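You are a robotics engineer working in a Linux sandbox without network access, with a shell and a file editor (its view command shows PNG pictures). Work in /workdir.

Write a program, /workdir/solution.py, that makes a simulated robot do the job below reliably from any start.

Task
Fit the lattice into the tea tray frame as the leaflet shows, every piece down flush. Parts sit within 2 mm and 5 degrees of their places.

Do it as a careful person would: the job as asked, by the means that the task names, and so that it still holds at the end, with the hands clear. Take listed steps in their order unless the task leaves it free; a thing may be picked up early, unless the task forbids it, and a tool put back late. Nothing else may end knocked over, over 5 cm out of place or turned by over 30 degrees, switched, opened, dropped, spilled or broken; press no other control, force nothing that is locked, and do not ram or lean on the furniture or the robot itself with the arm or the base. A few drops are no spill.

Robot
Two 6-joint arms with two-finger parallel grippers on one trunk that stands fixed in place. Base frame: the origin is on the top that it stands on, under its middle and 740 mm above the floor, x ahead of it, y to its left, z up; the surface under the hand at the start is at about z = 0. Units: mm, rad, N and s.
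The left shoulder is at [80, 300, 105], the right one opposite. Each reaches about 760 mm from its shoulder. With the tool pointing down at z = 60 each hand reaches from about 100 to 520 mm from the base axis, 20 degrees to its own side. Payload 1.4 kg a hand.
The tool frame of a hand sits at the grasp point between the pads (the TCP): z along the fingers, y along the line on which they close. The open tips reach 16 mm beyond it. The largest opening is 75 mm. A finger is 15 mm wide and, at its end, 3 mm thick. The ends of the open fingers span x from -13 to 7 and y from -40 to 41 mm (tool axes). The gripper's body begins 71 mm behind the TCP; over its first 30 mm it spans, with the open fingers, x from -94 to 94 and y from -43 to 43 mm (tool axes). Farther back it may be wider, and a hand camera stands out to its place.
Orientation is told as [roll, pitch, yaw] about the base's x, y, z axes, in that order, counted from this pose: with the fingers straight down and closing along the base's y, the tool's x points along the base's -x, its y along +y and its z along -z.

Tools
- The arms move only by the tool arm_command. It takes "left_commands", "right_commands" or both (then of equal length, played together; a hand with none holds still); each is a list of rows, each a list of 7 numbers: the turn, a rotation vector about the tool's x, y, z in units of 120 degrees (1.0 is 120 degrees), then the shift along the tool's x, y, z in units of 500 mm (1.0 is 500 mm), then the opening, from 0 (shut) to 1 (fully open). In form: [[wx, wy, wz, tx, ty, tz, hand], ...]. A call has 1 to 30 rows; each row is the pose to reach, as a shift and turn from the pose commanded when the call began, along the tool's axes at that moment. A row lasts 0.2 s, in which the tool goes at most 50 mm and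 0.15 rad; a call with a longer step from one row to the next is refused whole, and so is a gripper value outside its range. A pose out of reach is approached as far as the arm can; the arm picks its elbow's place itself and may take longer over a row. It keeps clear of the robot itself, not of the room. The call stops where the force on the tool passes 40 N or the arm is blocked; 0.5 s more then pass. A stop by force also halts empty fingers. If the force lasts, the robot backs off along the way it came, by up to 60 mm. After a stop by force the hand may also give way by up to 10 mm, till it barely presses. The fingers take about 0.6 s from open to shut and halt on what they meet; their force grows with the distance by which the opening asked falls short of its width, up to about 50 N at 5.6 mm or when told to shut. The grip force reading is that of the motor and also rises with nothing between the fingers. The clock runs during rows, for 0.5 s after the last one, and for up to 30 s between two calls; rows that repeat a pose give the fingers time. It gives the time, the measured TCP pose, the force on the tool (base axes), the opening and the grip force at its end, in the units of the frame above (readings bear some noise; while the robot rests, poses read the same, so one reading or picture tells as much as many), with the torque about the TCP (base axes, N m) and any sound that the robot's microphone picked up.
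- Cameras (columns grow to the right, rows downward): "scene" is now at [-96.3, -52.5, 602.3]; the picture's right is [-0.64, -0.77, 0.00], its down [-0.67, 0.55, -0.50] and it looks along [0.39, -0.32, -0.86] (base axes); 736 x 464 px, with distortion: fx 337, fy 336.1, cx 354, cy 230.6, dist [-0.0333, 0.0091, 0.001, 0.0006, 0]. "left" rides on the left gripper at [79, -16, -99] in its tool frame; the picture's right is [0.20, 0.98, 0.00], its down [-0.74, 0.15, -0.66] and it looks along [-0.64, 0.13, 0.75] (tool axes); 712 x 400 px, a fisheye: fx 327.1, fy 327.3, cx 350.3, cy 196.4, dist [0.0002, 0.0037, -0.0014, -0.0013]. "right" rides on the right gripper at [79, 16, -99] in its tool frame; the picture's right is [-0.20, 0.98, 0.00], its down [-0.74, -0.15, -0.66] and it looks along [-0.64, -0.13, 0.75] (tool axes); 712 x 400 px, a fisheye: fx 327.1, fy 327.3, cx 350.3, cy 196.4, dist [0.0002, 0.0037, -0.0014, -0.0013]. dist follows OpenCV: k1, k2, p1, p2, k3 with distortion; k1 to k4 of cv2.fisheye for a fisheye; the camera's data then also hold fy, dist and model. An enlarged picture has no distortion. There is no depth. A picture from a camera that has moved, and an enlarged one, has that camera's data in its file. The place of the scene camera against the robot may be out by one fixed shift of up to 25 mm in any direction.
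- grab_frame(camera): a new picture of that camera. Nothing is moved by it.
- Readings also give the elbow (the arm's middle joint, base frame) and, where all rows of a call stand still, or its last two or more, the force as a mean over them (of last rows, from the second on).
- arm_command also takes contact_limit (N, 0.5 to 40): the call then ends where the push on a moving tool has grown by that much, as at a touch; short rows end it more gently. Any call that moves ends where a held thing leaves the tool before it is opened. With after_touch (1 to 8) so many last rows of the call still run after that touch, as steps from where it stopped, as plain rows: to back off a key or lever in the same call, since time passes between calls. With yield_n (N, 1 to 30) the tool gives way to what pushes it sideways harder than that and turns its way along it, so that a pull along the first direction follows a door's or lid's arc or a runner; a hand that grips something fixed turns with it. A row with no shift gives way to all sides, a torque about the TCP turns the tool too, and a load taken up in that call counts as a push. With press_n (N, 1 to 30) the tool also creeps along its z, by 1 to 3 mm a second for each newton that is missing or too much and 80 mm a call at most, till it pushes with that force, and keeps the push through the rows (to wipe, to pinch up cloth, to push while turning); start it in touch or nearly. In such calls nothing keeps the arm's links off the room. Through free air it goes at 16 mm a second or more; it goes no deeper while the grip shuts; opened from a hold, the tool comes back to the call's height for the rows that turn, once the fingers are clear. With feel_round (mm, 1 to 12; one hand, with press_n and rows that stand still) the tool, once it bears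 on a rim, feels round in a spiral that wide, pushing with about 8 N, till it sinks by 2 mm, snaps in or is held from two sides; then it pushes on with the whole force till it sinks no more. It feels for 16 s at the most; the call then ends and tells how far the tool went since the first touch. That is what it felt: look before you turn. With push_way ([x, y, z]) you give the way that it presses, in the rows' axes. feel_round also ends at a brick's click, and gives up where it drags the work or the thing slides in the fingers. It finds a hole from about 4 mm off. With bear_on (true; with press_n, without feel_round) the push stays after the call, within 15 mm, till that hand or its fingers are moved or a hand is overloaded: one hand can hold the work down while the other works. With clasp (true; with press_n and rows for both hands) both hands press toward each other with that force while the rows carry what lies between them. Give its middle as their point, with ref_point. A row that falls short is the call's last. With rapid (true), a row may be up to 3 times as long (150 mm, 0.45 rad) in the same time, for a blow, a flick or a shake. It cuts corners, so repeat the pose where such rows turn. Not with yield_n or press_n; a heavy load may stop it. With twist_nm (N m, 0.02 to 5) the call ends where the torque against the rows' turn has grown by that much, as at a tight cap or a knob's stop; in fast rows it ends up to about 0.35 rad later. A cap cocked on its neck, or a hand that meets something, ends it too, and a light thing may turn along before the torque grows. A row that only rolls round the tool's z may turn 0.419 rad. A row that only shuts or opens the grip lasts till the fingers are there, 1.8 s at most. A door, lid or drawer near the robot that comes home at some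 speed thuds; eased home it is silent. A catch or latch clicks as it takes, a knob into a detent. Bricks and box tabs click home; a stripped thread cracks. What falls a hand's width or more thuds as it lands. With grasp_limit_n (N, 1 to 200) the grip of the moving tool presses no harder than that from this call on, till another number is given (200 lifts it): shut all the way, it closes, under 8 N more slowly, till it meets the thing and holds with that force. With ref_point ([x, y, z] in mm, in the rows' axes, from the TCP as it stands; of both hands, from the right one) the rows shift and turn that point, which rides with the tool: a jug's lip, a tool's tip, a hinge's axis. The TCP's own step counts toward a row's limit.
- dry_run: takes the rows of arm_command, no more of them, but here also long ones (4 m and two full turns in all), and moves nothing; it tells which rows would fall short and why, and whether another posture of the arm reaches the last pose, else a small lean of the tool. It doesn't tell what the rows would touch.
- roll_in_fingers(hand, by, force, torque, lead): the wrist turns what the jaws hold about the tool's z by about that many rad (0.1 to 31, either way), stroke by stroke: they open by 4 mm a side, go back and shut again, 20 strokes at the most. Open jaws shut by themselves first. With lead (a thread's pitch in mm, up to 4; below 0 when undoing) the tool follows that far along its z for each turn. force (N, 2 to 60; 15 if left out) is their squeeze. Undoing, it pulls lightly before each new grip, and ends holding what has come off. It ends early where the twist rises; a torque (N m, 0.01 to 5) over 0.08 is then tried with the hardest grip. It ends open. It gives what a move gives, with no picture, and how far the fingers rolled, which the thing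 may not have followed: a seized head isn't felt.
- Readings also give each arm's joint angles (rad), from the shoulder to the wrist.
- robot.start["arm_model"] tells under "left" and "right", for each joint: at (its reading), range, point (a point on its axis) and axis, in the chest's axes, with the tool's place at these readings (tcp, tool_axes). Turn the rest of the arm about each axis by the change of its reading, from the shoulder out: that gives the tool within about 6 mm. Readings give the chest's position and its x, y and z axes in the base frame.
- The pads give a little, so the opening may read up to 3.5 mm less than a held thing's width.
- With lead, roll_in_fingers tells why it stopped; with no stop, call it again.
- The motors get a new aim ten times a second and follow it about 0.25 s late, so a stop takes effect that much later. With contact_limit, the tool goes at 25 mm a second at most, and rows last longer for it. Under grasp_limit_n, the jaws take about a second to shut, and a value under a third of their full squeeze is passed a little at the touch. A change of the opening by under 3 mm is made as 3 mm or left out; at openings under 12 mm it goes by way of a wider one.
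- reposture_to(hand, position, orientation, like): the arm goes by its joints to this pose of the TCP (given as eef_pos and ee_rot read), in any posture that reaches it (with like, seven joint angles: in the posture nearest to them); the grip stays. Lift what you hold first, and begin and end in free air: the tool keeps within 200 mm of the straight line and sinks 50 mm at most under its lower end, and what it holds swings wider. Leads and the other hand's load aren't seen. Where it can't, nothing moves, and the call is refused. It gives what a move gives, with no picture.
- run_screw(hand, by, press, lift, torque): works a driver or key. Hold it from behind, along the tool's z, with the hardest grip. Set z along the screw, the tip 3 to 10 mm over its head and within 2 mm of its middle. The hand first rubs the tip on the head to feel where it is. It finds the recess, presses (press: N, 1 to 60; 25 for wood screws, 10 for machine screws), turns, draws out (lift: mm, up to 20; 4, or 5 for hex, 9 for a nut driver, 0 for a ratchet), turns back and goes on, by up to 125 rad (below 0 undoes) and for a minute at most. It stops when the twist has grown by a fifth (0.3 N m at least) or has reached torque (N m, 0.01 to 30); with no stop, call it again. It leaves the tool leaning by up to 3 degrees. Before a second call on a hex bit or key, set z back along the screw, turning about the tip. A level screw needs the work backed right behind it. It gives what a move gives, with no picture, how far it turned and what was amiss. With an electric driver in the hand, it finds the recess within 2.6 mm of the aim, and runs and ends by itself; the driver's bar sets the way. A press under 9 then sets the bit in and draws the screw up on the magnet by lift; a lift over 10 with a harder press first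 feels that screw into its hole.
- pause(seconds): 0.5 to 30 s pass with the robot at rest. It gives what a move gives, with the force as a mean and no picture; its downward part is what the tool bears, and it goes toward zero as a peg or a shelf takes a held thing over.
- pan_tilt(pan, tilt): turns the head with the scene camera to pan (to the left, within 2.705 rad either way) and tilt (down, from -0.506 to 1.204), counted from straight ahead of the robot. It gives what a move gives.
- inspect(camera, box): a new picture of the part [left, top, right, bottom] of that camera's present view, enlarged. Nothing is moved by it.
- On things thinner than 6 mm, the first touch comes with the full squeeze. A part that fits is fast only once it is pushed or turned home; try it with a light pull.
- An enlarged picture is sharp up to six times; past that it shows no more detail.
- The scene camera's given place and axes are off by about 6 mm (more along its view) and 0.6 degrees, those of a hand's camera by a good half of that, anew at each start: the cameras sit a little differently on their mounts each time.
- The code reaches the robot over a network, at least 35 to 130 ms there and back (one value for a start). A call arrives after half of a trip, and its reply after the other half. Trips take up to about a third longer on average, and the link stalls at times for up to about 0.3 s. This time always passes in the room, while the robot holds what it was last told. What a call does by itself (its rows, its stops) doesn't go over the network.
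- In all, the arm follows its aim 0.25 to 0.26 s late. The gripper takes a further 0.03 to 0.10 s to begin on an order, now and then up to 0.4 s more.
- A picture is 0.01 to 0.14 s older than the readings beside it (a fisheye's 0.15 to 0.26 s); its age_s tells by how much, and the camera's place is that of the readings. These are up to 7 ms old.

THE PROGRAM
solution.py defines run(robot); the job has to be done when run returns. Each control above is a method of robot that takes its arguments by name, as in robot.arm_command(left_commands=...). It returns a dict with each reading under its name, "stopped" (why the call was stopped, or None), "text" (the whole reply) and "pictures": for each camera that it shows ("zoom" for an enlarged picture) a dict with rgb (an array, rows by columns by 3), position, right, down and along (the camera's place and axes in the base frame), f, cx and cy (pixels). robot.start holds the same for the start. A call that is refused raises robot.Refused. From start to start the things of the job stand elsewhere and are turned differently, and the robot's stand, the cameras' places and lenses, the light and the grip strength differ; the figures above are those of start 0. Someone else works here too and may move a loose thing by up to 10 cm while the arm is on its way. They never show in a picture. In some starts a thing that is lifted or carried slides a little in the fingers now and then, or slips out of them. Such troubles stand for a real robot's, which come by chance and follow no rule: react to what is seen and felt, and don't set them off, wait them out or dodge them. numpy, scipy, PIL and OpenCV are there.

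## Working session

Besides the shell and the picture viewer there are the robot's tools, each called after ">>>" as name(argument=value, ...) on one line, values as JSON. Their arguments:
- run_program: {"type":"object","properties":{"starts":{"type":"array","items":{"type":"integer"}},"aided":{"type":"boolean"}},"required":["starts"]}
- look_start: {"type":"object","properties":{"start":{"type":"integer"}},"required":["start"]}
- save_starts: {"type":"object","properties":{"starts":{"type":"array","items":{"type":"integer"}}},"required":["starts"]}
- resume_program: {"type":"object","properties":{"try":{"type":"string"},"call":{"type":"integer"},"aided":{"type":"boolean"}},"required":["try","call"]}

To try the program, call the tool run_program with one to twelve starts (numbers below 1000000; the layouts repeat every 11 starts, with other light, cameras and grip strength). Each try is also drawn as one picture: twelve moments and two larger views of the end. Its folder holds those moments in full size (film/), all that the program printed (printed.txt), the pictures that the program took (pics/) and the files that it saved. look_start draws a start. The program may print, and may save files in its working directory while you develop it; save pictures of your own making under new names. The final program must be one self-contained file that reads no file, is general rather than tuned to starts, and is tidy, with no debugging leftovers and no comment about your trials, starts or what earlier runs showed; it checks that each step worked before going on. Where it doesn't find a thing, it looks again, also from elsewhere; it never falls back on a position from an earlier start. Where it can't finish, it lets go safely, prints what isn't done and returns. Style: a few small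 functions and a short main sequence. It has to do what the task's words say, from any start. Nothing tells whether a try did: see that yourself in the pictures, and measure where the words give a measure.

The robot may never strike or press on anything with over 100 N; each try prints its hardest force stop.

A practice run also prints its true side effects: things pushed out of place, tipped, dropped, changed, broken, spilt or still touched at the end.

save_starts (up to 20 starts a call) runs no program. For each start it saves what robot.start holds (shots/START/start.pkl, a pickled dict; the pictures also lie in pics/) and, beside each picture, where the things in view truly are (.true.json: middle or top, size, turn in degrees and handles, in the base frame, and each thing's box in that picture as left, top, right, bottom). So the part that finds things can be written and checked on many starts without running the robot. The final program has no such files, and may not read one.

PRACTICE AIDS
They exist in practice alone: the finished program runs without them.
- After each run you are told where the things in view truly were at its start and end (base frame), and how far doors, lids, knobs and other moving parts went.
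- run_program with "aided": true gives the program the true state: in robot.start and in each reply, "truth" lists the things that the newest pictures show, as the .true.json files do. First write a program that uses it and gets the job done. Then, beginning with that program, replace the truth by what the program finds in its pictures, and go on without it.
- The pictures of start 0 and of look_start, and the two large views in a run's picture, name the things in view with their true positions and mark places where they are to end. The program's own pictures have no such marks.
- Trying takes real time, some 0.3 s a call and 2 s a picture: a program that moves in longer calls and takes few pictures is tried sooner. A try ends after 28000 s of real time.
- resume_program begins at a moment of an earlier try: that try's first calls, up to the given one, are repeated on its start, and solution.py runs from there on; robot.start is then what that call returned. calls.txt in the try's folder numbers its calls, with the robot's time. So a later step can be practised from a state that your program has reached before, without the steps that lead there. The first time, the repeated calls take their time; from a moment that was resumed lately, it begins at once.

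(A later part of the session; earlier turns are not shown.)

```bash
cd /workdir && ls && ls dev && cat dev/build.sh && cat dev/p1_geom.py && cat dev/p2_view.py
```

```text
dev
pics
runs
shots
solution.py
start0
__pycache__
base.py
build.sh
cal.pkl
cols.pkl
core.py
dbg.py
exp.py
fits.pkl
geo1.py
mont.py
p1_geom.py
p2_view.py
p3_arm.py
rec.py
t1.py
t10.py
t11.py
t12.py
t13.py
t14.py
t15.py
t2.py
t3.py
t4.py
t5.py
t6.py
t7.py
t8.py
t9.py
cd /workdir/dev; cat p[0-9]_*.py > core.py
"""Fits the lattice into the tea tray frame: maple strips, padauk strips, far diagonals, near diagonals.

Lengths are in mm and angles in rad. A pose is a 4 x 4 matrix. A piece's x runs along it and its z is up when it stands.
"""
import cv2
import numpy as np
from scipy.optimize import least_squares
from scipy.spatial import ConvexHull
from scipy.spatial.transform import Rotation

BOARD = 9.0                                  # top of the job board above the table
OUTER, INNER, RIM = 113.5, 97.5, 23.0        # the frame: half widths and height
SLOT_DEPTH, SLOT_WIDTH, PITCH = 6.0, 9.6, 51.0
WIDTH, HEIGHT = 9.0, 18.0                    # section of every piece
LENGTH = {"maple": 206.0, "padauk": 206.0, "walnut": 58.2}
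OPEN, TIP = 75.0, 16.0                       # widest grip; fingertips beyond the TCP
DOWN = np.diag([-1.0, 1.0, -1.0, 1.0])       # the tool with its fingers straight down
DEG = np.pi / 180


# ---------------------------------------------------------------- poses and shapes

def pose(shift=(0, 0, 0), turn=(0, 0, 0)):
    T = np.eye(4)
    T[:3, :3], T[:3, 3] = Rotation.from_rotvec(turn).as_matrix(), shift
    return T


def six(T):
    """Shift and rotation vector of a pose."""
    return np.r_[T[:3, 3], Rotation.from_matrix(T[:3, :3]).as_rotvec()]


def unsix(x):
    return pose(x[:3], x[3:6])


inv = np.linalg.inv


def apply(T, points):
    return np.asarray(points, float) @ T[:3, :3].T + T[:3, 3]


def unit(v):
    return v / (np.linalg.norm(v, axis=-1, keepdims=True) + 1e-12)


def heading(T):
    return np.arctan2(T[1, 0], T[0, 0])


def carry_over(T):
    """Takes a small motion told in a frame to the same motion told in the frame's parent."""
    R, A = T[:3, :3], np.zeros((6, 6))
    A[:3, :3] = A[3:, 3:] = R
    A[:3, 3:] = np.cross(T[:3, 3], R.T).T
    return A


def spread(*sigmas):
    """Covariance of a pose from three shifts (mm) and three turns (degrees)."""
    return np.diag((np.array(sigmas) * [1, 1, 1, DEG, DEG, DEG]) ** 2)


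def hull(points):
    """The half spaces of a convex solid."""
    return np.unique(ConvexHull(points).equations.round(6), axis=0)


def corners(low, high):
    return np.array([[x, y, z] for x in (low[0], high[0]) for y in (low[1], high[1]) for z in (low[2], high[2])], float)


def ring(points):
    return list(zip(points, np.roll(points, -1, axis=0)))


class Shape:
    """Points along a thing's edges with their directions, and the convex solids that it is made of."""

    def __init__(self, edges, solids, step=1.5):
        points, along = [], []
        for a, b in edges:
            size = np.linalg.norm(np.subtract(b, a))
            if size > 3:
                f = np.linspace(1.2 / size, 1 - 1.2 / size, max(3, min(int(size / step), 60)))
                points.append(np.outer(1 - f, a) + np.outer(f, b))
                along.append(np.tile(unit(np.subtract(b, a)), (len(f), 1)))
        self.points, self.along = np.vstack(points), np.vstack(along)
        self.corners = np.vstack(solids)
        self.solids = [hull(s) for s in solids]


def strip_shape(notch_side):
    """A strip with its three notches in the top (1) or the bottom (-1)."""
    end, w, h, gap, bevel = LENGTH["maple"] / 2, WIDTH / 2, HEIGHT / 2, SLOT_WIDTH / 2, 0.8
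    stops = [-end] + [k * PITCH + s * gap for k in (-1, 0, 1) for s in (-1, 1)] + [end]
    side = [(end, bevel - h), (end - bevel, -h), (bevel - end, -h), (-end, bevel - h)]
    solids = [corners((-end, -w, -h), (end, w, 0))]
    for a, b in zip(stops[::2], stops[1::2]):
        side += [(a, 0)] * (a > -end) + [(a, h - bevel), (a + bevel, h), (b - bevel, h), (b, h - bevel)] + [(b, 0)] * (b < end)
        solids.append(corners((a, -w, -1), (b, w, h)))
    flip = np.array([1, 1, notch_side])
    left, right = (np.array([(x, y, z) for x, z in side]) * flip for y in (w, -w))
    across = [(a, b) for a, b in zip(left, right) if abs(a[2]) < h]
    return Shape(ring(left) + ring(right) + across, [s * flip for s in solids])


def diagonal_shape():
    """A bar with pointed ends, bevelled round its top and bottom."""
    def outline(inset, z):
        end, w = LENGTH["walnut"] / 2 - inset * np.sqrt(2), WIDTH / 2 - inset
        return np.array([(end, 0, z), (end - w, w, z), (w - end, w, z), (-end, 0, z), (w - end, -w, z), (end - w, -w, z)])
    h = HEIGHT / 2
    top, bottom = outline(0, h - 1), outline(0, 1 - h)
    return Shape(ring(top) + ring(bottom) + list(zip(top, bottom)),
                 [np.vstack([top, bottom, outline(1, h), outline(1, -h)])], step=1.0)


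def frame_shape(strips=()):
    """The edges in the plane of the frame's top, which holds its origin, with strips at these poses in it."""
    gap, edges, walls = SLOT_WIDTH / 2, [], []
    stops = [-INNER] + [k * PITCH + s * gap for k in (-1, 0, 1) for s in (-1, 1)] + [INNER]
    spans = list(zip(stops[::2], stops[1::2]))
    for quarter in range(4):
        Q = pose(turn=(0, 0, quarter * np.pi / 2))
        side = [[(OUTER, -OUTER, 0), (OUTER, OUTER, 0)]] + [[(INNER, a, 0), (INNER, b, 0)] for a, b in spans]
        for y in (-PITCH, 0, PITCH):
            if not any(abs(apply(inv(T) @ Q, (INNER, y, 0))[1]) < 1 for T in strips):
                slot = [(INNER + x, y + s * gap, 0) for x, s in ((0, -1), (SLOT_DEPTH, -1), (SLOT_DEPTH, 1), (0, 1))]
                side += list(zip(slot, slot[1:]))
        edges += list(apply(Q, side))
        walls.append(apply(Q, corners((INNER + SLOT_DEPTH, -OUTER, -RIM), (OUTER, OUTER, 0))))
    for T in strips:
        edges += list(apply(T, [[(x, s * WIDTH / 2, HEIGHT / 2) for x in span] for span in spans for s in (-1, 1)]))
    return Shape(edges, walls, step=2.5)


SHAPES = {"maple": strip_shape(1), "padauk": strip_shape(-1), "walnut": diagonal_shape(), "frame": frame_shape()}


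FINGER = [(TIP, -7, 3), (0, -15, 6.5), (-10, -25, 9), (-40, -60, 21), (-62, -92, 24)]    # z, rear edge's x, thickness


def gripper_parts(opening):
    """Corner points of the convex parts of the fingers and the gripper's body, in the tool's frame."""
    parts = [corners((-94, -46, -110), (12, 46, -62))]
    for side in (-1, 1):
        cuts = [[(x, side * (opening / 2 + y), z) for x in (rear, 6 - z / 16) for y in (0, thick)]
                for z, rear, thick in FINGER]
        parts += [np.array(a + b) for a, b in zip(cuts, cuts[1:])]
    return parts


def hidden(points, eye, solids, margin=0.0):
    """Which of the points cannot be seen from the eye; the solids are grown by the margin."""
    blocked = np.zeros(len(points), bool)
    for planes in solids:
        start = planes[:, :3] @ eye + planes[:, 3] - margin
        rate = (points - eye) @ planes[:, :3].T
        t = -start / np.where(abs(rate) < 1e-9, 1e-9, rate)
        enter = np.where(rate <= -1e-9, t, 0).max(1)
        leave = np.where(rate > -1e-9, t, 1).min(1)
        blocked |= enter < np.minimum(leave, 1)
    return blocked


# ---------------------------------------------------------------- pictures

class View:
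    """A picture with its camera; `told` is the camera's pose as the robot tells it."""

    def __init__(self, picture):
        self.rgb = np.asarray(picture["rgb"], np.float32)
        self.model, self.dist = picture.get("model"), np.asarray(picture.get("dist", np.zeros(5)), float)
        self.focal = np.array([picture["f"], picture.get("fy", picture["f"])])
        self.middle = np.array([picture["cx"], picture["cy"]])
        self.told = np.eye(4)
        axes = np.c_[picture["right"], picture["down"], picture["along"]]
        self.told[:3, :3], self.told[:3, 3] = Rotation.from_matrix(axes).as_matrix(), picture["position"]
        self.camera = self.told
        self.covers = []                     # (pose in the camera's frame, solids) of what stands in the way
        r, g, b = np.moveaxis(cv2.GaussianBlur(self.rgb, (0, 0), 0.6), 2, 0)
        self.tones = np.dstack([(r + g + b) / 3, r - g, g - b])

    def pixels(self, points):
        """Where points of the camera's frame show."""
        x, y, z = np.moveaxis(points, -1, 0)
        k = self.dist
        if self.model == "fisheye":
            r = np.hypot(x, y) + 1e-9
            angle = np.arctan2(r, z)
            scale = angle * np.polyval([k[3], k[2], k[1], k[0], 1], angle ** 2) / r
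            x, y = x * scale, y * scale
        else:
            x, y = x / np.maximum(z, 1), y / np.maximum(z, 1)
            r2 = np.minimum(x * x + y * y, 2.5)
            scale = np.polyval([k[4], k[1], k[0], 1], r2)
            x, y = (x * scale + 2 * k[2] * x * y + k[3] * (r2 + 2 * x * x),
                    y * scale + 2 * k[3] * x * y + k[2] * (r2 + 2 * y * y))
        return np.stack([x, y], -1) * self.focal + self.middle

    def rays(self, pixels):
        """Unit directions, in the camera's frame, of pixels."""
        flat = ((np.asarray(pixels, float) - self.middle) / self.focal).reshape(-1, 1, 2)
        undo = cv2.fisheye.undistortPoints if self.model == "fisheye" else cv2.undistortPoints
        flat = undo(flat, np.eye(3), self.dist).reshape(-1, 2)
        return unit(np.c_[flat, np.ones(len(flat))])

    def inside(self, pixels, margin=3):
        size = np.array(self.rgb.shape[1::-1])
        ok = ((pixels >= margin) & (pixels <= size - 1 - margin)).all(-1)
        if self.model == "fisheye":
            ok &= np.linalg.norm(pixels - self.middle, axis=-1) < 0.48 * size[0] - margin
        return ok

    def shows(self, points):
        """Which points of the camera's frame lie in the picture with nothing known in front of them."""
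        ok = self.inside(self.pixels(points)) & (points[:, 2] > 10)
        for T, solids, margin in self.covers:
            back = inv(T)
            ok[ok] = ~hidden(apply(back, points[ok]), back[:3, 3], solids, margin)
        return ok


def sample(image, pixels):
    return cv2.remap(image, pixels.astype(np.float32), None, cv2.INTER_LINEAR, borderMode=cv2.BORDER_REPLICATE)


def edge_profiles(view, shape, T, reach, step):
    """For a shape's edge points in sight: how their pixels move with its pose, and the contrast across each edge."""
    points = apply(T, shape.points)
    ok = view.shows(points)
    ok[ok] = ~hidden(shape.points[ok], inv(T)[:3, 3], shape.solids, -0.12)
    if ok.sum() < 12:
        return None
    own, points = shape.points[ok], points[ok]
    at = view.pixels(points)
    slope = np.stack([view.pixels(points + 0.01 * axis) - at for axis in T[:3, :3].T], -1) / 0.01
    along = unit(np.einsum("nij,nj->ni", slope, shape.along[ok]))
    across = np.c_[-along[:, 1], along[:, 0]]
    gain = np.einsum("ni,nij->nj", across, slope)
    offsets = np.arange(-reach - 1, reach + 1.01, step)
    line = at[:, None] + offsets[None, :, None] * across[:, None]
    tones = sum(sample(view.tones, line + k * along[:, None]) for k in (-1.2, 0, 1.2)) / 3
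    k = int(round(1 / step))
    contrast = np.linalg.norm(tones[:, 2 * k:] - tones[:, :-2 * k], axis=-1) * view.inside(line[:, k:-k], 1)
    return np.c_[gain, np.cross(own, gain)], offsets[k:-k], contrast, ok


def search_edges(view, shape, T, guess, cov, rng):
    """The pose near T, within the doubt about the guess, that lays the most edge points on edges."""
    root = np.linalg.cholesky(cov)
    found = edge_profiles(view, shape, T, 70, 1.0)
    if found is None:
        return T
    keep = rng.permutation(len(found[0]))[:350]
    J, offsets, contrast = found[0][keep] @ root, found[1], found[2][keep]
    worth = np.minimum(contrast / 25, 1).astype(np.float32)
    here = np.linalg.solve(root, six(inv(guess) @ T))
    tries = np.vstack([np.zeros(6), rng.normal(size=(2500, 6)) * 1.2 - here])
    rows = np.arange(len(J))
    blur = max(1.0, np.sqrt(np.median((J ** 2).sum(1))) / 3)
    for _ in range(14):
        grown = cv2.dilate(worth, np.ones((1, 2 * int(blur / 2) + 1)))
        soft = cv2.GaussianBlur(grown, (0, 0), blur / 2 + 0.3, sigmaY=0.01)
        at = np.clip(np.rint(tries @ J.T - offsets[0]), 0, len(offsets) - 1).astype(int)
        score = soft[rows, at].mean(1) - 0.003 * ((tries + here) ** 2).sum(1)
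        best = tries[np.argsort(-score)[:60]]
        shake = np.linalg.cholesky(inv(np.eye(6) + J.T @ J / (len(J) * blur ** 2)))
        tries = np.vstack([best, np.repeat(best, 12, 0) + rng.normal(size=(720, 6)) @ shake.T * 0.7])
        blur = max(1.0, blur * 0.8)
    return T @ unsix(root @ best[0])


class Fit:
    """A shape's pose in a camera's frame, its covariance, and the share of its edge points that lie on edges."""

    def __init__(self, T, cov, share=0.0, count=0):
        self.T, self.cov, self.share, self.count = T, cov, share, count


def fit_edges(view, shape, guess, cov, searches=1):
    """Fits a shape to the picture, from a guess of its pose in the camera's frame with that covariance."""
    T, rng, prior = guess, np.random.default_rng(0), inv(cov)
    for _ in range(searches):
        T = search_edges(view, shape, T, guess, cov, rng)
    for reach in (4, 3, 2, 2):
        found = edge_profiles(view, shape, T, reach + 2, 0.25)
        if found is None:
            return Fit(guess, cov)
        J, offsets, contrast, _ = found
        peak = np.pad((contrast[:, 1:-1] >= contrast[:, :-2]) & (contrast[:, 1:-1] > contrast[:, 2:]), ((0, 0), (1, 1)))
        rated = peak * contrast * np.exp(-0.5 * (offsets / reach) ** 2) * (abs(offsets) <= reach + 1)
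        best = rated.argmax(1)
        strength = (peak * contrast)[np.arange(len(J)), best]
        near = np.exp(-0.5 * (offsets - offsets[best, None]) ** 2 / 0.8 ** 2) * contrast ** 2 + 1e-9
        seen = near @ offsets / near.sum(1)
        trust = np.clip((strength - 4) / 14, 0, 1)
        here, x = six(inv(guess) @ T), np.zeros(6)
        for _ in range(5):
            weight = trust / (1 + ((seen - J @ x) / (0.2 * reach)) ** 2) ** 2
            info = prior + (J.T * weight) @ J
            x = np.linalg.solve(info, J.T @ (weight * seen) - prior @ here)
        T = T @ unsix(x)
    on_edge = (abs(seen - J @ x) < 1.0) & (strength > 7)
    return Fit(T, inv(info), on_edge.mean(), len(J))
```

```bash
cd /workdir && cat dev/p3_arm.py && cat dev/exp.py && cat dev/rec.py dev/dbg.py dev/mont.py && cat solution.py
```

```text
# ---------------------------------------------------------------- the arm

class Stuck(Exception):
    """A step cannot be done."""


def between(A, B, f):
    T = A @ pose(turn=f * six(inv(A) @ B)[3:])
    T[:3, 3] = A[:3, 3] + f * (B[:3, 3] - A[:3, 3])
    return T


def lifted(T, by):
    return pose((0, 0, by)) @ T


def tool_at(place, yaw, pitch=0.0):
    """The tool pointing down; a pitch above zero raises the camera's side."""
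    return pose(place, (0, 0, yaw)) @ DOWN @ pose(turn=(0, pitch, 0))


class Arm:
    """The right arm. Its poses are true ones: the readings are corrected by the errors that calibrate() finds."""

    SAFE = 85.0                              # height of the TCP from which a held piece clears everything
    # joint offsets (6), sag of the joints (4), height and lean of the stand (3), place of the camera on the hand (6)
    DOUBT = np.r_[np.full(6, 2.5 * DEG), np.full(4, 1.2 * DEG), 3, DEG, DEG, np.full(3, 4.0), np.full(3, 0.4 * DEG)]

    def __init__(self, robot):
        self.robot, self.state = robot, robot.start
        model, used = robot.start["arm_model"]["right"], [0, 1, 3, 4, 5, 6]
        self.used, self.zero, self.range = used, np.array(model["at"])[used], np.array(model["range"])[used]
        self.axes = unit(np.array(model["axis"])[used])
        self.pivots = np.array(model["point"])[used] + robot.start["chest position"]
        self.base = self.pivots[0, :2]
        self.home = self.told()
        self.mount = inv(self.home) @ View(robot.start["pictures"]["right"]).told
        self.errors = np.zeros(len(self.DOUBT))
        self.aim, self.opening = self.home, OPEN

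    # kinematics

    def told(self):
        turn = Rotation.from_euler("xyz", self.state["right_ee_rot"]).as_rotvec()
        return pose(self.state["right_eef_pos"], turn) @ DOWN

    def joints(self):
        return np.array(self.state["right_joint angles"])[self.used]

    def width(self):
        return self.state["right_grip_width"]

    def chain(self, q):
        """The tool's pose at these joint angles, and each joint's axis and pivot."""
        R, p, axes, pivots = np.eye(3), np.zeros(3), [], []
        for turn, axis, pivot in zip(Rotation.from_rotvec(self.axes * (q - self.zero)[:, None]).as_matrix(), self.axes, self.pivots):
            axes.append(R @ axis)
            pivots.append(R @ pivot + p)
            R = R @ turn
            p = pivots[-1] - R @ pivot
        return np.block([[R, p[:, None]], [np.eye(4)[3:]]]) @ self.home, np.array(axes), np.array(pivots)

    def true_pose(self, q, errors):
        T, axes, pivots = self.chain(q)
        levers = (np.cross(apply(T, (-30, 0, -80)) - pivots, (0, 0, -1)) * axes).sum(1) / 300
        bent = q + errors[:6] + np.r_[0, errors[6:10], 0] * levers
        return pose((0, 0, errors[10]), (errors[11], errors[12], 0)) @ self.chain(bent)[0]

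    def remainder(self):
        """What the pose reading has beyond the rounded joint readings."""
        return inv(self.chain(self.joints())[0]) @ self.told()

    def hand(self):
        return self.true_pose(self.joints(), self.errors) @ self.remainder()

    def camera_on_hand(self, errors=None):
        return unsix((self.errors if errors is None else errors)[13:]) @ self.mount

    def solve(self, target):
        """Joint angles that bring the tool to the target, and how far they stay inside their ranges."""
        out = apply(target, (-44, 0, -120))[:2] - self.base
        bearing, yaw = np.arctan2(out[1], out[0]), np.arctan2(-target[0, 1], target[1, 1])
        q = np.array([bearing, 0.3, 1.6, 1.2, np.pi / 2, (bearing - yaw + np.pi) % (2 * np.pi) - np.pi])
        for _ in range(25):
            T, (_, axes, pivots) = self.true_pose(q, self.errors), self.chain(q)
            miss = np.r_[(target - T)[:3, 3] / 200, six(target @ inv(T))[3:]]
            if abs(miss).max() < 1e-4:
                return q, min((q - self.range[:, 0]).min(), (self.range[:, 1] - q).min())
            J = np.c_[np.cross(axes, T[:3, 3] - pivots) / 200, axes].T
            step = np.linalg.solve(J.T @ J + 1e-4 * np.eye(6), J.T @ miss)
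            q = q + step * min(1, 0.5 / abs(step).max())
        return q, -1.0

    def reading_for(self, target):
        rest = self.remainder()
        return self.chain(self.solve(target @ inv(rest))[0])[0] @ rest

    # moves

    def rows(self, readings):
        steps = [six(inv(self.aim) @ T) for T in readings]
        return [[*(x[3:] / (120 * DEG)).tolist(), *(x[:3] / 500).tolist(), float(self.opening / OPEN)] for x in steps]

    def play(self, readings, stride=40.0, hold=0, **options):
        """Leads the aim through these readings, at most a stride a row. Tells whether nothing stopped it."""
        path, last = [], self.aim
        for T in readings:
            x = six(inv(last) @ T)
            n = int(max(np.linalg.norm(x[:3]) / stride, np.linalg.norm(x[3:]) / 0.13)) + 1
            path += [between(last, T, (k + 1) / n) for k in range(n)]
            last = T
        path += [last] * hold
        for part in np.array_split(np.array(path), (len(path) - 1) // 22 + 1):
            self.state = self.robot.arm_command(right_commands=self.rows(part), **options)
            self.aim = part[-1]
            if self.state["stopped"] or "right hand out of reach" in self.state["text"]:
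                self.aim = self.told()
                return False
        return True

    def lead(self, *targets, **options):
        """Leads the aim through these poses, whatever the tool touches and however far it trails."""
        return self.play([self.reading_for(T) for T in targets], **options)

    def settle(self, target, within=0.8, tries=3, stride=40.0):
        """Goes straight to a pose in free air and corrects what the soft joints leave short."""
        for _ in range(tries):
            miss = six(inv(self.hand()) @ target)
            if np.linalg.norm(miss[:3]) < within and np.linalg.norm(miss[3:]) < within / 100:
                break
            self.aim = self.told()
            if not self.lead(target, stride=stride, hold=1):
                return False
        return True

    def grip(self, opening, **options):
        self.opening = float(np.clip(opening, 0, OPEN))
        self.play([self.aim], hold=2, **options)

    def way_out(self, T):
        """Poses that lead from T up to the safe height and away from the arm's foot."""
        out = T[:2, 3] - self.base
        clear = pose((*unit(out) * max(0, 215 - np.linalg.norm(out)), max(0, self.SAFE - T[2, 3]))) @ T
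        return [lifted(T, np.clip(self.SAFE - 15 - T[2, 3], 0, None)), clear]

    def route(self, target):
        """Readings that lead up, round the arm's foot and down to the target."""
        leave, arrive = self.way_out(self.hand()), self.way_out(target)[::-1]
        (qa, _), (qb, _) = self.solve(leave[-1]), self.solve(arrive[0])
        path = [self.reading_for(T) for T in leave + arrive + [target]]
        n = int(abs(qb - qa).max() / 0.11) + 1
        across = [self.chain(qa + (qb - qa) * k / n)[0] for k in range(1, n)]
        for k, T in enumerate(across, 1):
            T[2, 3] = np.interp(k, (0, n), (path[1][2, 3], path[2][2, 3]))
        path = path[:2] + across + path[2:]
        return [T for T, before in zip(path, [self.told()] + path) if abs(T - before).max() > 0.02] or path[-1:]

    def travel(self, target, within=1.5):
        self.aim = self.told()
        return self.play(self.route(target), hold=1) and self.settle(target, within, tries=2)

    def reaches(self, *targets):
        """Whether the arm can come in to the first of these poses and go on through the others."""
        if any(self.solve(T)[1] < 0.03 for T in targets):
            return False
        if min(np.linalg.norm(T[:2, 3] - self.base) for T in targets) > 215:
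            return True
        path = self.route(targets[0]) + [self.reading_for(T) for T in targets[1:]]
        self.aim = self.told()
        keep = path[:-6][::len(path) // 20 + 1] + path[-6:]
        return "every row is in reach" in self.robot.dry_run(right_commands=self.rows(keep))["text"]

    # the hand's camera

    def look(self):
        view = View(self.robot.grab_frame(camera="right")["pictures"]["right"])
        view.joints, view.rest, view.opening = self.joints(), self.remainder(), self.width()
        return self.place_view(view)

    def place_view(self, view):
        """Gives a view its true camera pose and the fingers that stand in it."""
        on_hand = self.camera_on_hand()
        view.camera = self.true_pose(view.joints, self.errors) @ view.rest @ on_hand
        view.hand = inv(on_hand)
        view.covers = [(view.hand, [hull(p) for p in gripper_parts(view.opening + 1)], 1.2 if self.errors.any() else 6)]
        return view

    def calibrate(self, sightings, tips, frame):
        """Finds the arm's errors and the frame's pose from fits of the frame and the fingertips' place in the camera."""
        def frame_at(x):
            return pose((x[-3], x[-2], BOARD + RIM), (0, 0, x[-1]))

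        def misses(x):
            on_hand = self.camera_on_hand(x[:-3])
            out = [x[:-3] / self.DOUBT]
            if tips is not None:
                out.append((apply(on_hand, tips) - FINGERTIPS) / 0.3)
            for view, fit in sightings:
                hand = self.true_pose(view.joints, x[:-3]) @ view.rest
                A = carry_over(inv(frame) @ hand)
                root = np.linalg.cholesky(fit.cov + A @ spread(0.5, 0.5, 0.5, 0.2, 0.2, 0.2) @ A.T)
                out.append(np.linalg.solve(root, six(inv(hand @ on_hand @ fit.T) @ frame_at(x))))
            return np.concatenate(out)

        start = np.r_[self.errors, frame[:2, 3], heading(frame)]
        x = least_squares(misses, start, x_scale=np.r_[self.DOUBT, 5, 5, DEG], loss="soft_l1", f_scale=2, max_nfev=40).x
        self.errors = x[:-3]
        return frame_at(x)


FINGERTIPS = np.array([4.5, 0, 15.4])        # midway between the fingers' corners nearest to the camera, in the tool's frame
TIP_SPAN = 3.4                               # how much farther apart than the pads those corners are


def fingertips(view):
    """Midway between the fingers' front corners, in the camera's frame, from a picture with a pale ground behind them."""
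    half, found = (view.opening + TIP_SPAN) / 2, []
    for side in (-1, 1):
        at, ahead = view.pixels(apply(view.hand, FINGERTIPS + [(0, side * half, 0), (0, side * half, 1)]))
        grid = at + np.stack(np.meshgrid(*[np.arange(-28, 28, 0.25)] * 2), -1)
        red = sample(view.rgb, grid)[..., 0]
        low, high = np.percentile(red, (2, 60))
        count, labels, stats, _ = cv2.connectedComponentsWithStats((red < (low + high) / 2).astype(np.uint8))
        if count < 2 or high < 1.6 * low:
            return None
        finger = grid[labels == 1 + stats[1:, cv2.CC_STAT_AREA].argmax()]
        reach = finger @ unit(ahead - at)
        end = finger[reach > reach.max() - 1.5].mean(0)
        found.append(view.rays([end])[0])
    apart = view.hand[:3, 1] * 2 * half
    depths, miss = np.linalg.lstsq(np.c_[-found[0], found[1]], apart, rcond=None)[:2]
    middle = depths @ np.array(found) / 2
    return middle if miss[0] < 4 and np.linalg.norm(middle - apply(view.hand, FINGERTIPS)) < 14 else None
import sys,time; from dbg import *
def log(*a): print(*[np.round(x,2) if isinstance(x,(np.ndarray,float)) else x for x in a],flush=True)
def places():
    out=[('maple',pose((k*PITCH,0,-9),(0,0,np.pi/2))) for k in (1,0,-1)]+[('padauk',pose((0,k*PITCH,-9))) for k in (1,0,-1)]
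    for sx in (1,-1):
        for i,j in ((1.5,.5),(1.5,-.5),(.5,1.5),(.5,-1.5)):
            out.append(('walnut',pose((sx*i*PITCH,j*PITCH,-9),(0,0,-sx*np.sign(j)*np.pi/4))))
    return out
class X:
    def __init__(s,robot):
        sys.stdout=open('out.txt','w'); s.robot=robot; s.arm=Arm(robot); s.frame=pose((320,-300,32)); s.shape=SHAPES['frame']; s.strips=[]; s.n=0
    def save(s,v,*items):
        im=bgr(v,2)
        for sh,T in items: draw(im,v,sh,T,s=2)
        cv2.imwrite(f'd{s.n:03d}.jpg',im); s.n+=1
    def see_frame(s,v,sig=(2,2,2,.7,.7,.7),n=1):
        A=carry_over(inv(s.frame)@v.camera@v.hand)
        return fit_edges(v,s.shape,inv(v.camera)@s.frame,A@spread(*sig)@A.T,n)
    def calibrate(s):
        a=s.arm; S=[]; tips=[]
        for p,y,pt in (((-30,0,100),0,0),((0,0,60),-1.5,0),((-40,120,90),-.6,0),((0,0,70),0,.4),((-40,-130,90),.6,0),((0,0,70),0,-.4),((0,0,60),1.5,0)):
            a.travel(tool_at(s.frame[:3,3]+p,y,pt),within=5); v=a.look(); f=s.see_frame(v,(5,5,5,2,2,3),2); t=fingertips(v)
            if f.share>.85: S.append((v,f))
            if t is not None and p[1]==0: tips.append(t)
        s.frame=a.calibrate(S,np.median(tips,0),s.frame); log('cal',len(S),len(tips),s.frame[:3,3],a.errors[:10]/DEG,a.errors[13:16]); s.off=s.frame@inv(pose((320,-300,32)))
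    def pick(s,kind,T):
        a=s.arm; off=25.5 if kind!='walnut' else 0
        G=lambda T:T@pose((-off,0,9-10+TIP))@DOWN
        a.opening=28
        a.travel(pose((0,0,35))@G(T)@pose((15,0,0))); v=a.look()
        f=fit_edges(v,SHAPES[kind],inv(v.camera)@T,spread(4,4,1.5,1,1,2),1); s.save(v,(SHAPES[kind],f.T)); T2=v.camera@f.T
        log('hover',kind,s.n-1,f.share,deg(six(inv(T)@T2))); T=T2
        a.settle(lifted(G(T),14),1.5); a.settle(G(T),.8,2,stride=15); a.grip(0); log('w',a.width(),a.state['right_finger_force'])
        x=six(inv(DOWN)@inv(a.hand())@T); log('grasp',deg(x)); x[[1,3,5]]=0; s.held=DOWN@unsix(x); s.kind=kind
    def measure(s,place,tag=''):
        a=s.arm; v=a.look(); sh=SHAPES[s.kind]
        h=fit_edges(v,sh,v.hand@s.held,spread(2,.7,1.5,.7,1.5,.5),1); s.held=inv(v.hand)@h.T
        v.covers.append((h.T,sh.solids,1.5)); f=s.see_frame(v); v.covers.pop()
        s.save(v,(sh,h.T),(s.shape,f.T)); s.frame=v.camera@f.T
        e=six(inv(place)@inv(f.T)@h.T)
        log(tag,s.n-1,'err',deg(e),'held',deg(six(inv(DOWN)@s.held)),'sh',h.share,f.share,'fr',s.frame[:3,3],'F',a.state['right_force'])
        return e
    def target(s,place,z): return s.frame@place@pose((0,0,z))@inv(s.held)
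    def put(s,place):
        a=s.arm
        a.travel(s.target(place,26))
        for i in range(4):
            e=s.measure(place,'align')
            if i and abs(e[:2]).max()<.5 and abs(e[5])*LENGTH[s.kind]/2<.4: break
            a.settle(s.target(place,21),.4,2)
        for k,z in enumerate((10,0)):
            a.lead(s.target(place,z),stride=4,hold=1); e=s.measure(place,f'down{z}')
            if e[2]>z+4:
                T=s.target(place,e[2]-4)
                a.lead(*[T@pose((r*np.cos(t),r*np.sin(t),0)) for r,t in zip(np.linspace(1.5,3,16),np.arange(16)*np.pi/3)],T,hold=1); e=s.measure(place,'wiggle')
                if k: a.lead(s.target(place,z),stride=4,hold=1); e=s.measure(place,f'down{z}')
        a.grip(16); a.lead(lifted(a.hand(),45),stride=20)
        if s.kind!='walnut': s.strips.append(place); s.shape=frame_shape(s.strips)
    def aimed(s,place,side,h,roll,way=1):
        e=pose((0,-way*WIDTH/2,-HEIGHT/2))
        return s.frame@place@pose((0,way*side,h+HEIGHT))@e@pose(turn=(way*roll,0,0))@inv(e)@inv(s.held)
    def now(s,place): return six(inv(s.frame@place)@s.arm.hand()@s.held)
    def put2(s,place,way=1,R=8*DEG):
        a=s.arm; strip=s.kind!='walnut'
        for tr in range(4):
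            way=-way
            stages=[(13,13,R),(9,8,R),(5.5,4,R)] if strip else [(0,13,0),(0,8,0),(0,3,0)]
            if tr==0: a.travel(s.aimed(place,*stages[0],way),within=3)
            else: a.settle(s.aimed(place,0,16,0,way),0,1); a.settle(s.aimed(place,*stages[0],way),0,1)
            s.measure(place,'hover')
            for st in stages[1:]:
                a.settle(s.aimed(place,*st,way),0,1,stride=3)
                log('  stage',deg(six(inv(s.aimed(place,*st,way)@s.held)@a.hand()@s.held)))
            a.aim=a.told()
            if strip:
                a.lead(s.aimed(place,-2.5,-4,R,way),stride=2); log('  in',deg(s.now(place)),a.state['right_force'])
                a.lead(s.aimed(place,-.5,-8,0,way),stride=1); log('  up',deg(s.now(place)),a.state['right_force'])
            else:
                a.lead(s.aimed(place,0,-8,0,way),stride=3); log('  in',deg(s.now(place)),a.state['right_force'])
            if s.now(place)[2]<15:
                a.lead(s.aimed(place,0,-21,0,way),stride=3,hold=1); log('  home',deg(s.now(place)),a.state['right_force'])
                if s.now(place)[2]<2: break
        if strip: s.measure(place,'end')
        a.grip(16); a.lead(lifted(a.hand(),45),stride=20)
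        if s.kind!='walnut': s.strips.append(place); s.shape=frame_shape(s.strips)
from dbg import *
def load(n):
    start,L=pickle.load(open(f'/workdir/runs/016_start{n}/rec.pkl','rb'))
    class R: pass
    R.start=start; a=Arm(R); V=[]; things={}
    for tag,p,q,rest,w,truth in L:
        v=View(p); v.joints,v.rest,v.opening,v.tag=q,rest,w,tag; V.append(a.place_view(v))
        for t in truth: things[(t['name'],tuple(np.round(np.array(t['centre'])/4)))]=t
    T=[]
    for t in things.values():
        if not any(u['name']==t['name'] and np.linalg.norm(np.subtract(u['centre'],t['centre']))<4 for u in T): T.append(t)
    return a,V,T
def calibrated(n):
    import os
    a,V,T=load(n); f=f'/workdir/runs/016_start{n}/err.pkl'
    if not os.path.exists(f):
        frame=pose((320,-300,32)); S=[]; tips=[]
        for k,v in enumerate(V[12:]):
            A=carry_over(inv(frame)@v.camera@v.hand)
            fit=fit_edges(v,SHAPES['frame'],inv(v.camera)@frame,A@spread(5,5,5,2,2,3)@A.T,2); t=fingertips(v)
            if fit.share>.85: S.append((v,fit))
            if t is not None and k not in (1,5): tips.append(t)
        frame=a.calibrate(S,np.median(tips,0) if tips else None,frame); pickle.dump((a.errors,frame,len(S),len(tips)),open(f,'wb'))
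    a.errors,frame,ns,nt=pickle.load(open(f,'rb'))
    for v in V: a.place_view(v)
    return a,V,T,frame
import numpy as np, cv2, pickle, glob, json
from core import *
from mont import mont
np.set_printoptions(precision=2,suppress=True,linewidth=170)
def draw(im,view,shape,T,col=(0,255,0),s=1):
    P=apply(T,shape.points); ok=view.shows(P); ok[ok]=~hidden(shape.points[ok],inv(T)[:3,3],shape.solids,-0.12)
    for q in view.pixels(P[ok]): cv2.circle(im,tuple(np.round(((q+.5)*s-.5)*16).astype(int)),8,col,-1,cv2.LINE_AA,4)
    return im
def bgr(view,s=1): return cv2.resize(np.ascontiguousarray(view.rgb[...,::-1]).astype(np.uint8),None,fx=s,fy=s,interpolation=cv2.INTER_CUBIC)
def tcp(r,side='right'):
    T=np.eye(4); T[:3,:3]=Rotation.from_euler('xyz',r[side+'_ee_rot']).as_matrix(); T[:3,3]=r[side+'_eef_pos']; return T@DOWN
def deg(x): return np.r_[x[:3],np.degrees(x[3:6])]
import sys,cv2,numpy as np
def mont(files,cols,out,scale=1):
    a=[cv2.imread(f) if isinstance(f,str) else f for f in files]
    h=max(x.shape[0] for x in a); w=max(x.shape[1] for x in a)
    a=[cv2.copyMakeBorder(x,0,h-x.shape[0],0,w-x.shape[1],0) for x in a]
    while len(a)%cols: a.append(a[0]*0)
    m=np.vstack([np.hstack(a[i:i+cols]) for i in range(0,len(a),cols)])
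    if scale!=1: m=cv2.resize(m,None,fx=scale,fy=scale,interpolation=cv2.INTER_AREA)
    cv2.imwrite(out,m)
if __name__=='__main__':
    mont(sys.argv[3:],int(sys.argv[1]),'/workdir/pics/m.png',float(sys.argv[2]))
import sys,time; sys.path.insert(0,'/workdir/dev')
from exp import *
def run(robot):
    x=X(robot); a=x.arm; L=[]
    def snap(tag):
        r=robot.grab_frame(camera='right'); L.append((tag,r['pictures']['right'],a.joints(),a.remainder(),a.width(),r['truth']))
    for rel,bs in ((90,(-75,-50,-25,0,25,50)),(-90,(70,45,20,-5,-30,-55))):
        for b in bs:
            ok=a.travel(tool_at((*(a.base+250*np.array([np.cos(b*DEG),np.sin(b*DEG)])),150),(b+rel)*DEG),within=10); snap('sweep'); log(rel,b,ok,a.state['t'])
    for p,y,pt in (((0,0,60),-1.5,0),((-40,-130,90),.6,0),((0,0,70),0,.4),((-30,0,100),0,0),((0,0,70),0,-.4),((-40,120,90),-.6,0),((0,0,60),1.5,0)):
        a.travel(tool_at(x.frame[:3,3]+p,y,pt),within=5); snap('cal')
    pickle.dump((robot.start,L),open('rec.pkl','wb'))
```

```bash
cd /workdir && ls runs && ls runs/016_start11 && ls start0 start0/pics
```

```text
002_start1
003_start0
004_start1
005_start1
006_start2
006_start3
006_start4
006_start5
006_start6
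007_start3
008_start3
009_start10
010_start3
011_start3
012_start3
013_start3
014_start4
015_start4
016_start11
016_start12
016_start13
016_start14
016_start15
016_start16
016_start17
016_start18
016_start19
016_start20
016_start21
calls.txt
err.pkl
film
film.png
out.txt
pics
printed.txt
rec.pkl
solution.py
start0:
pics

start0/pics:
000_left.json
000_left.png
000_right.json
000_right.png
000_scene.json
000_scene.png
```

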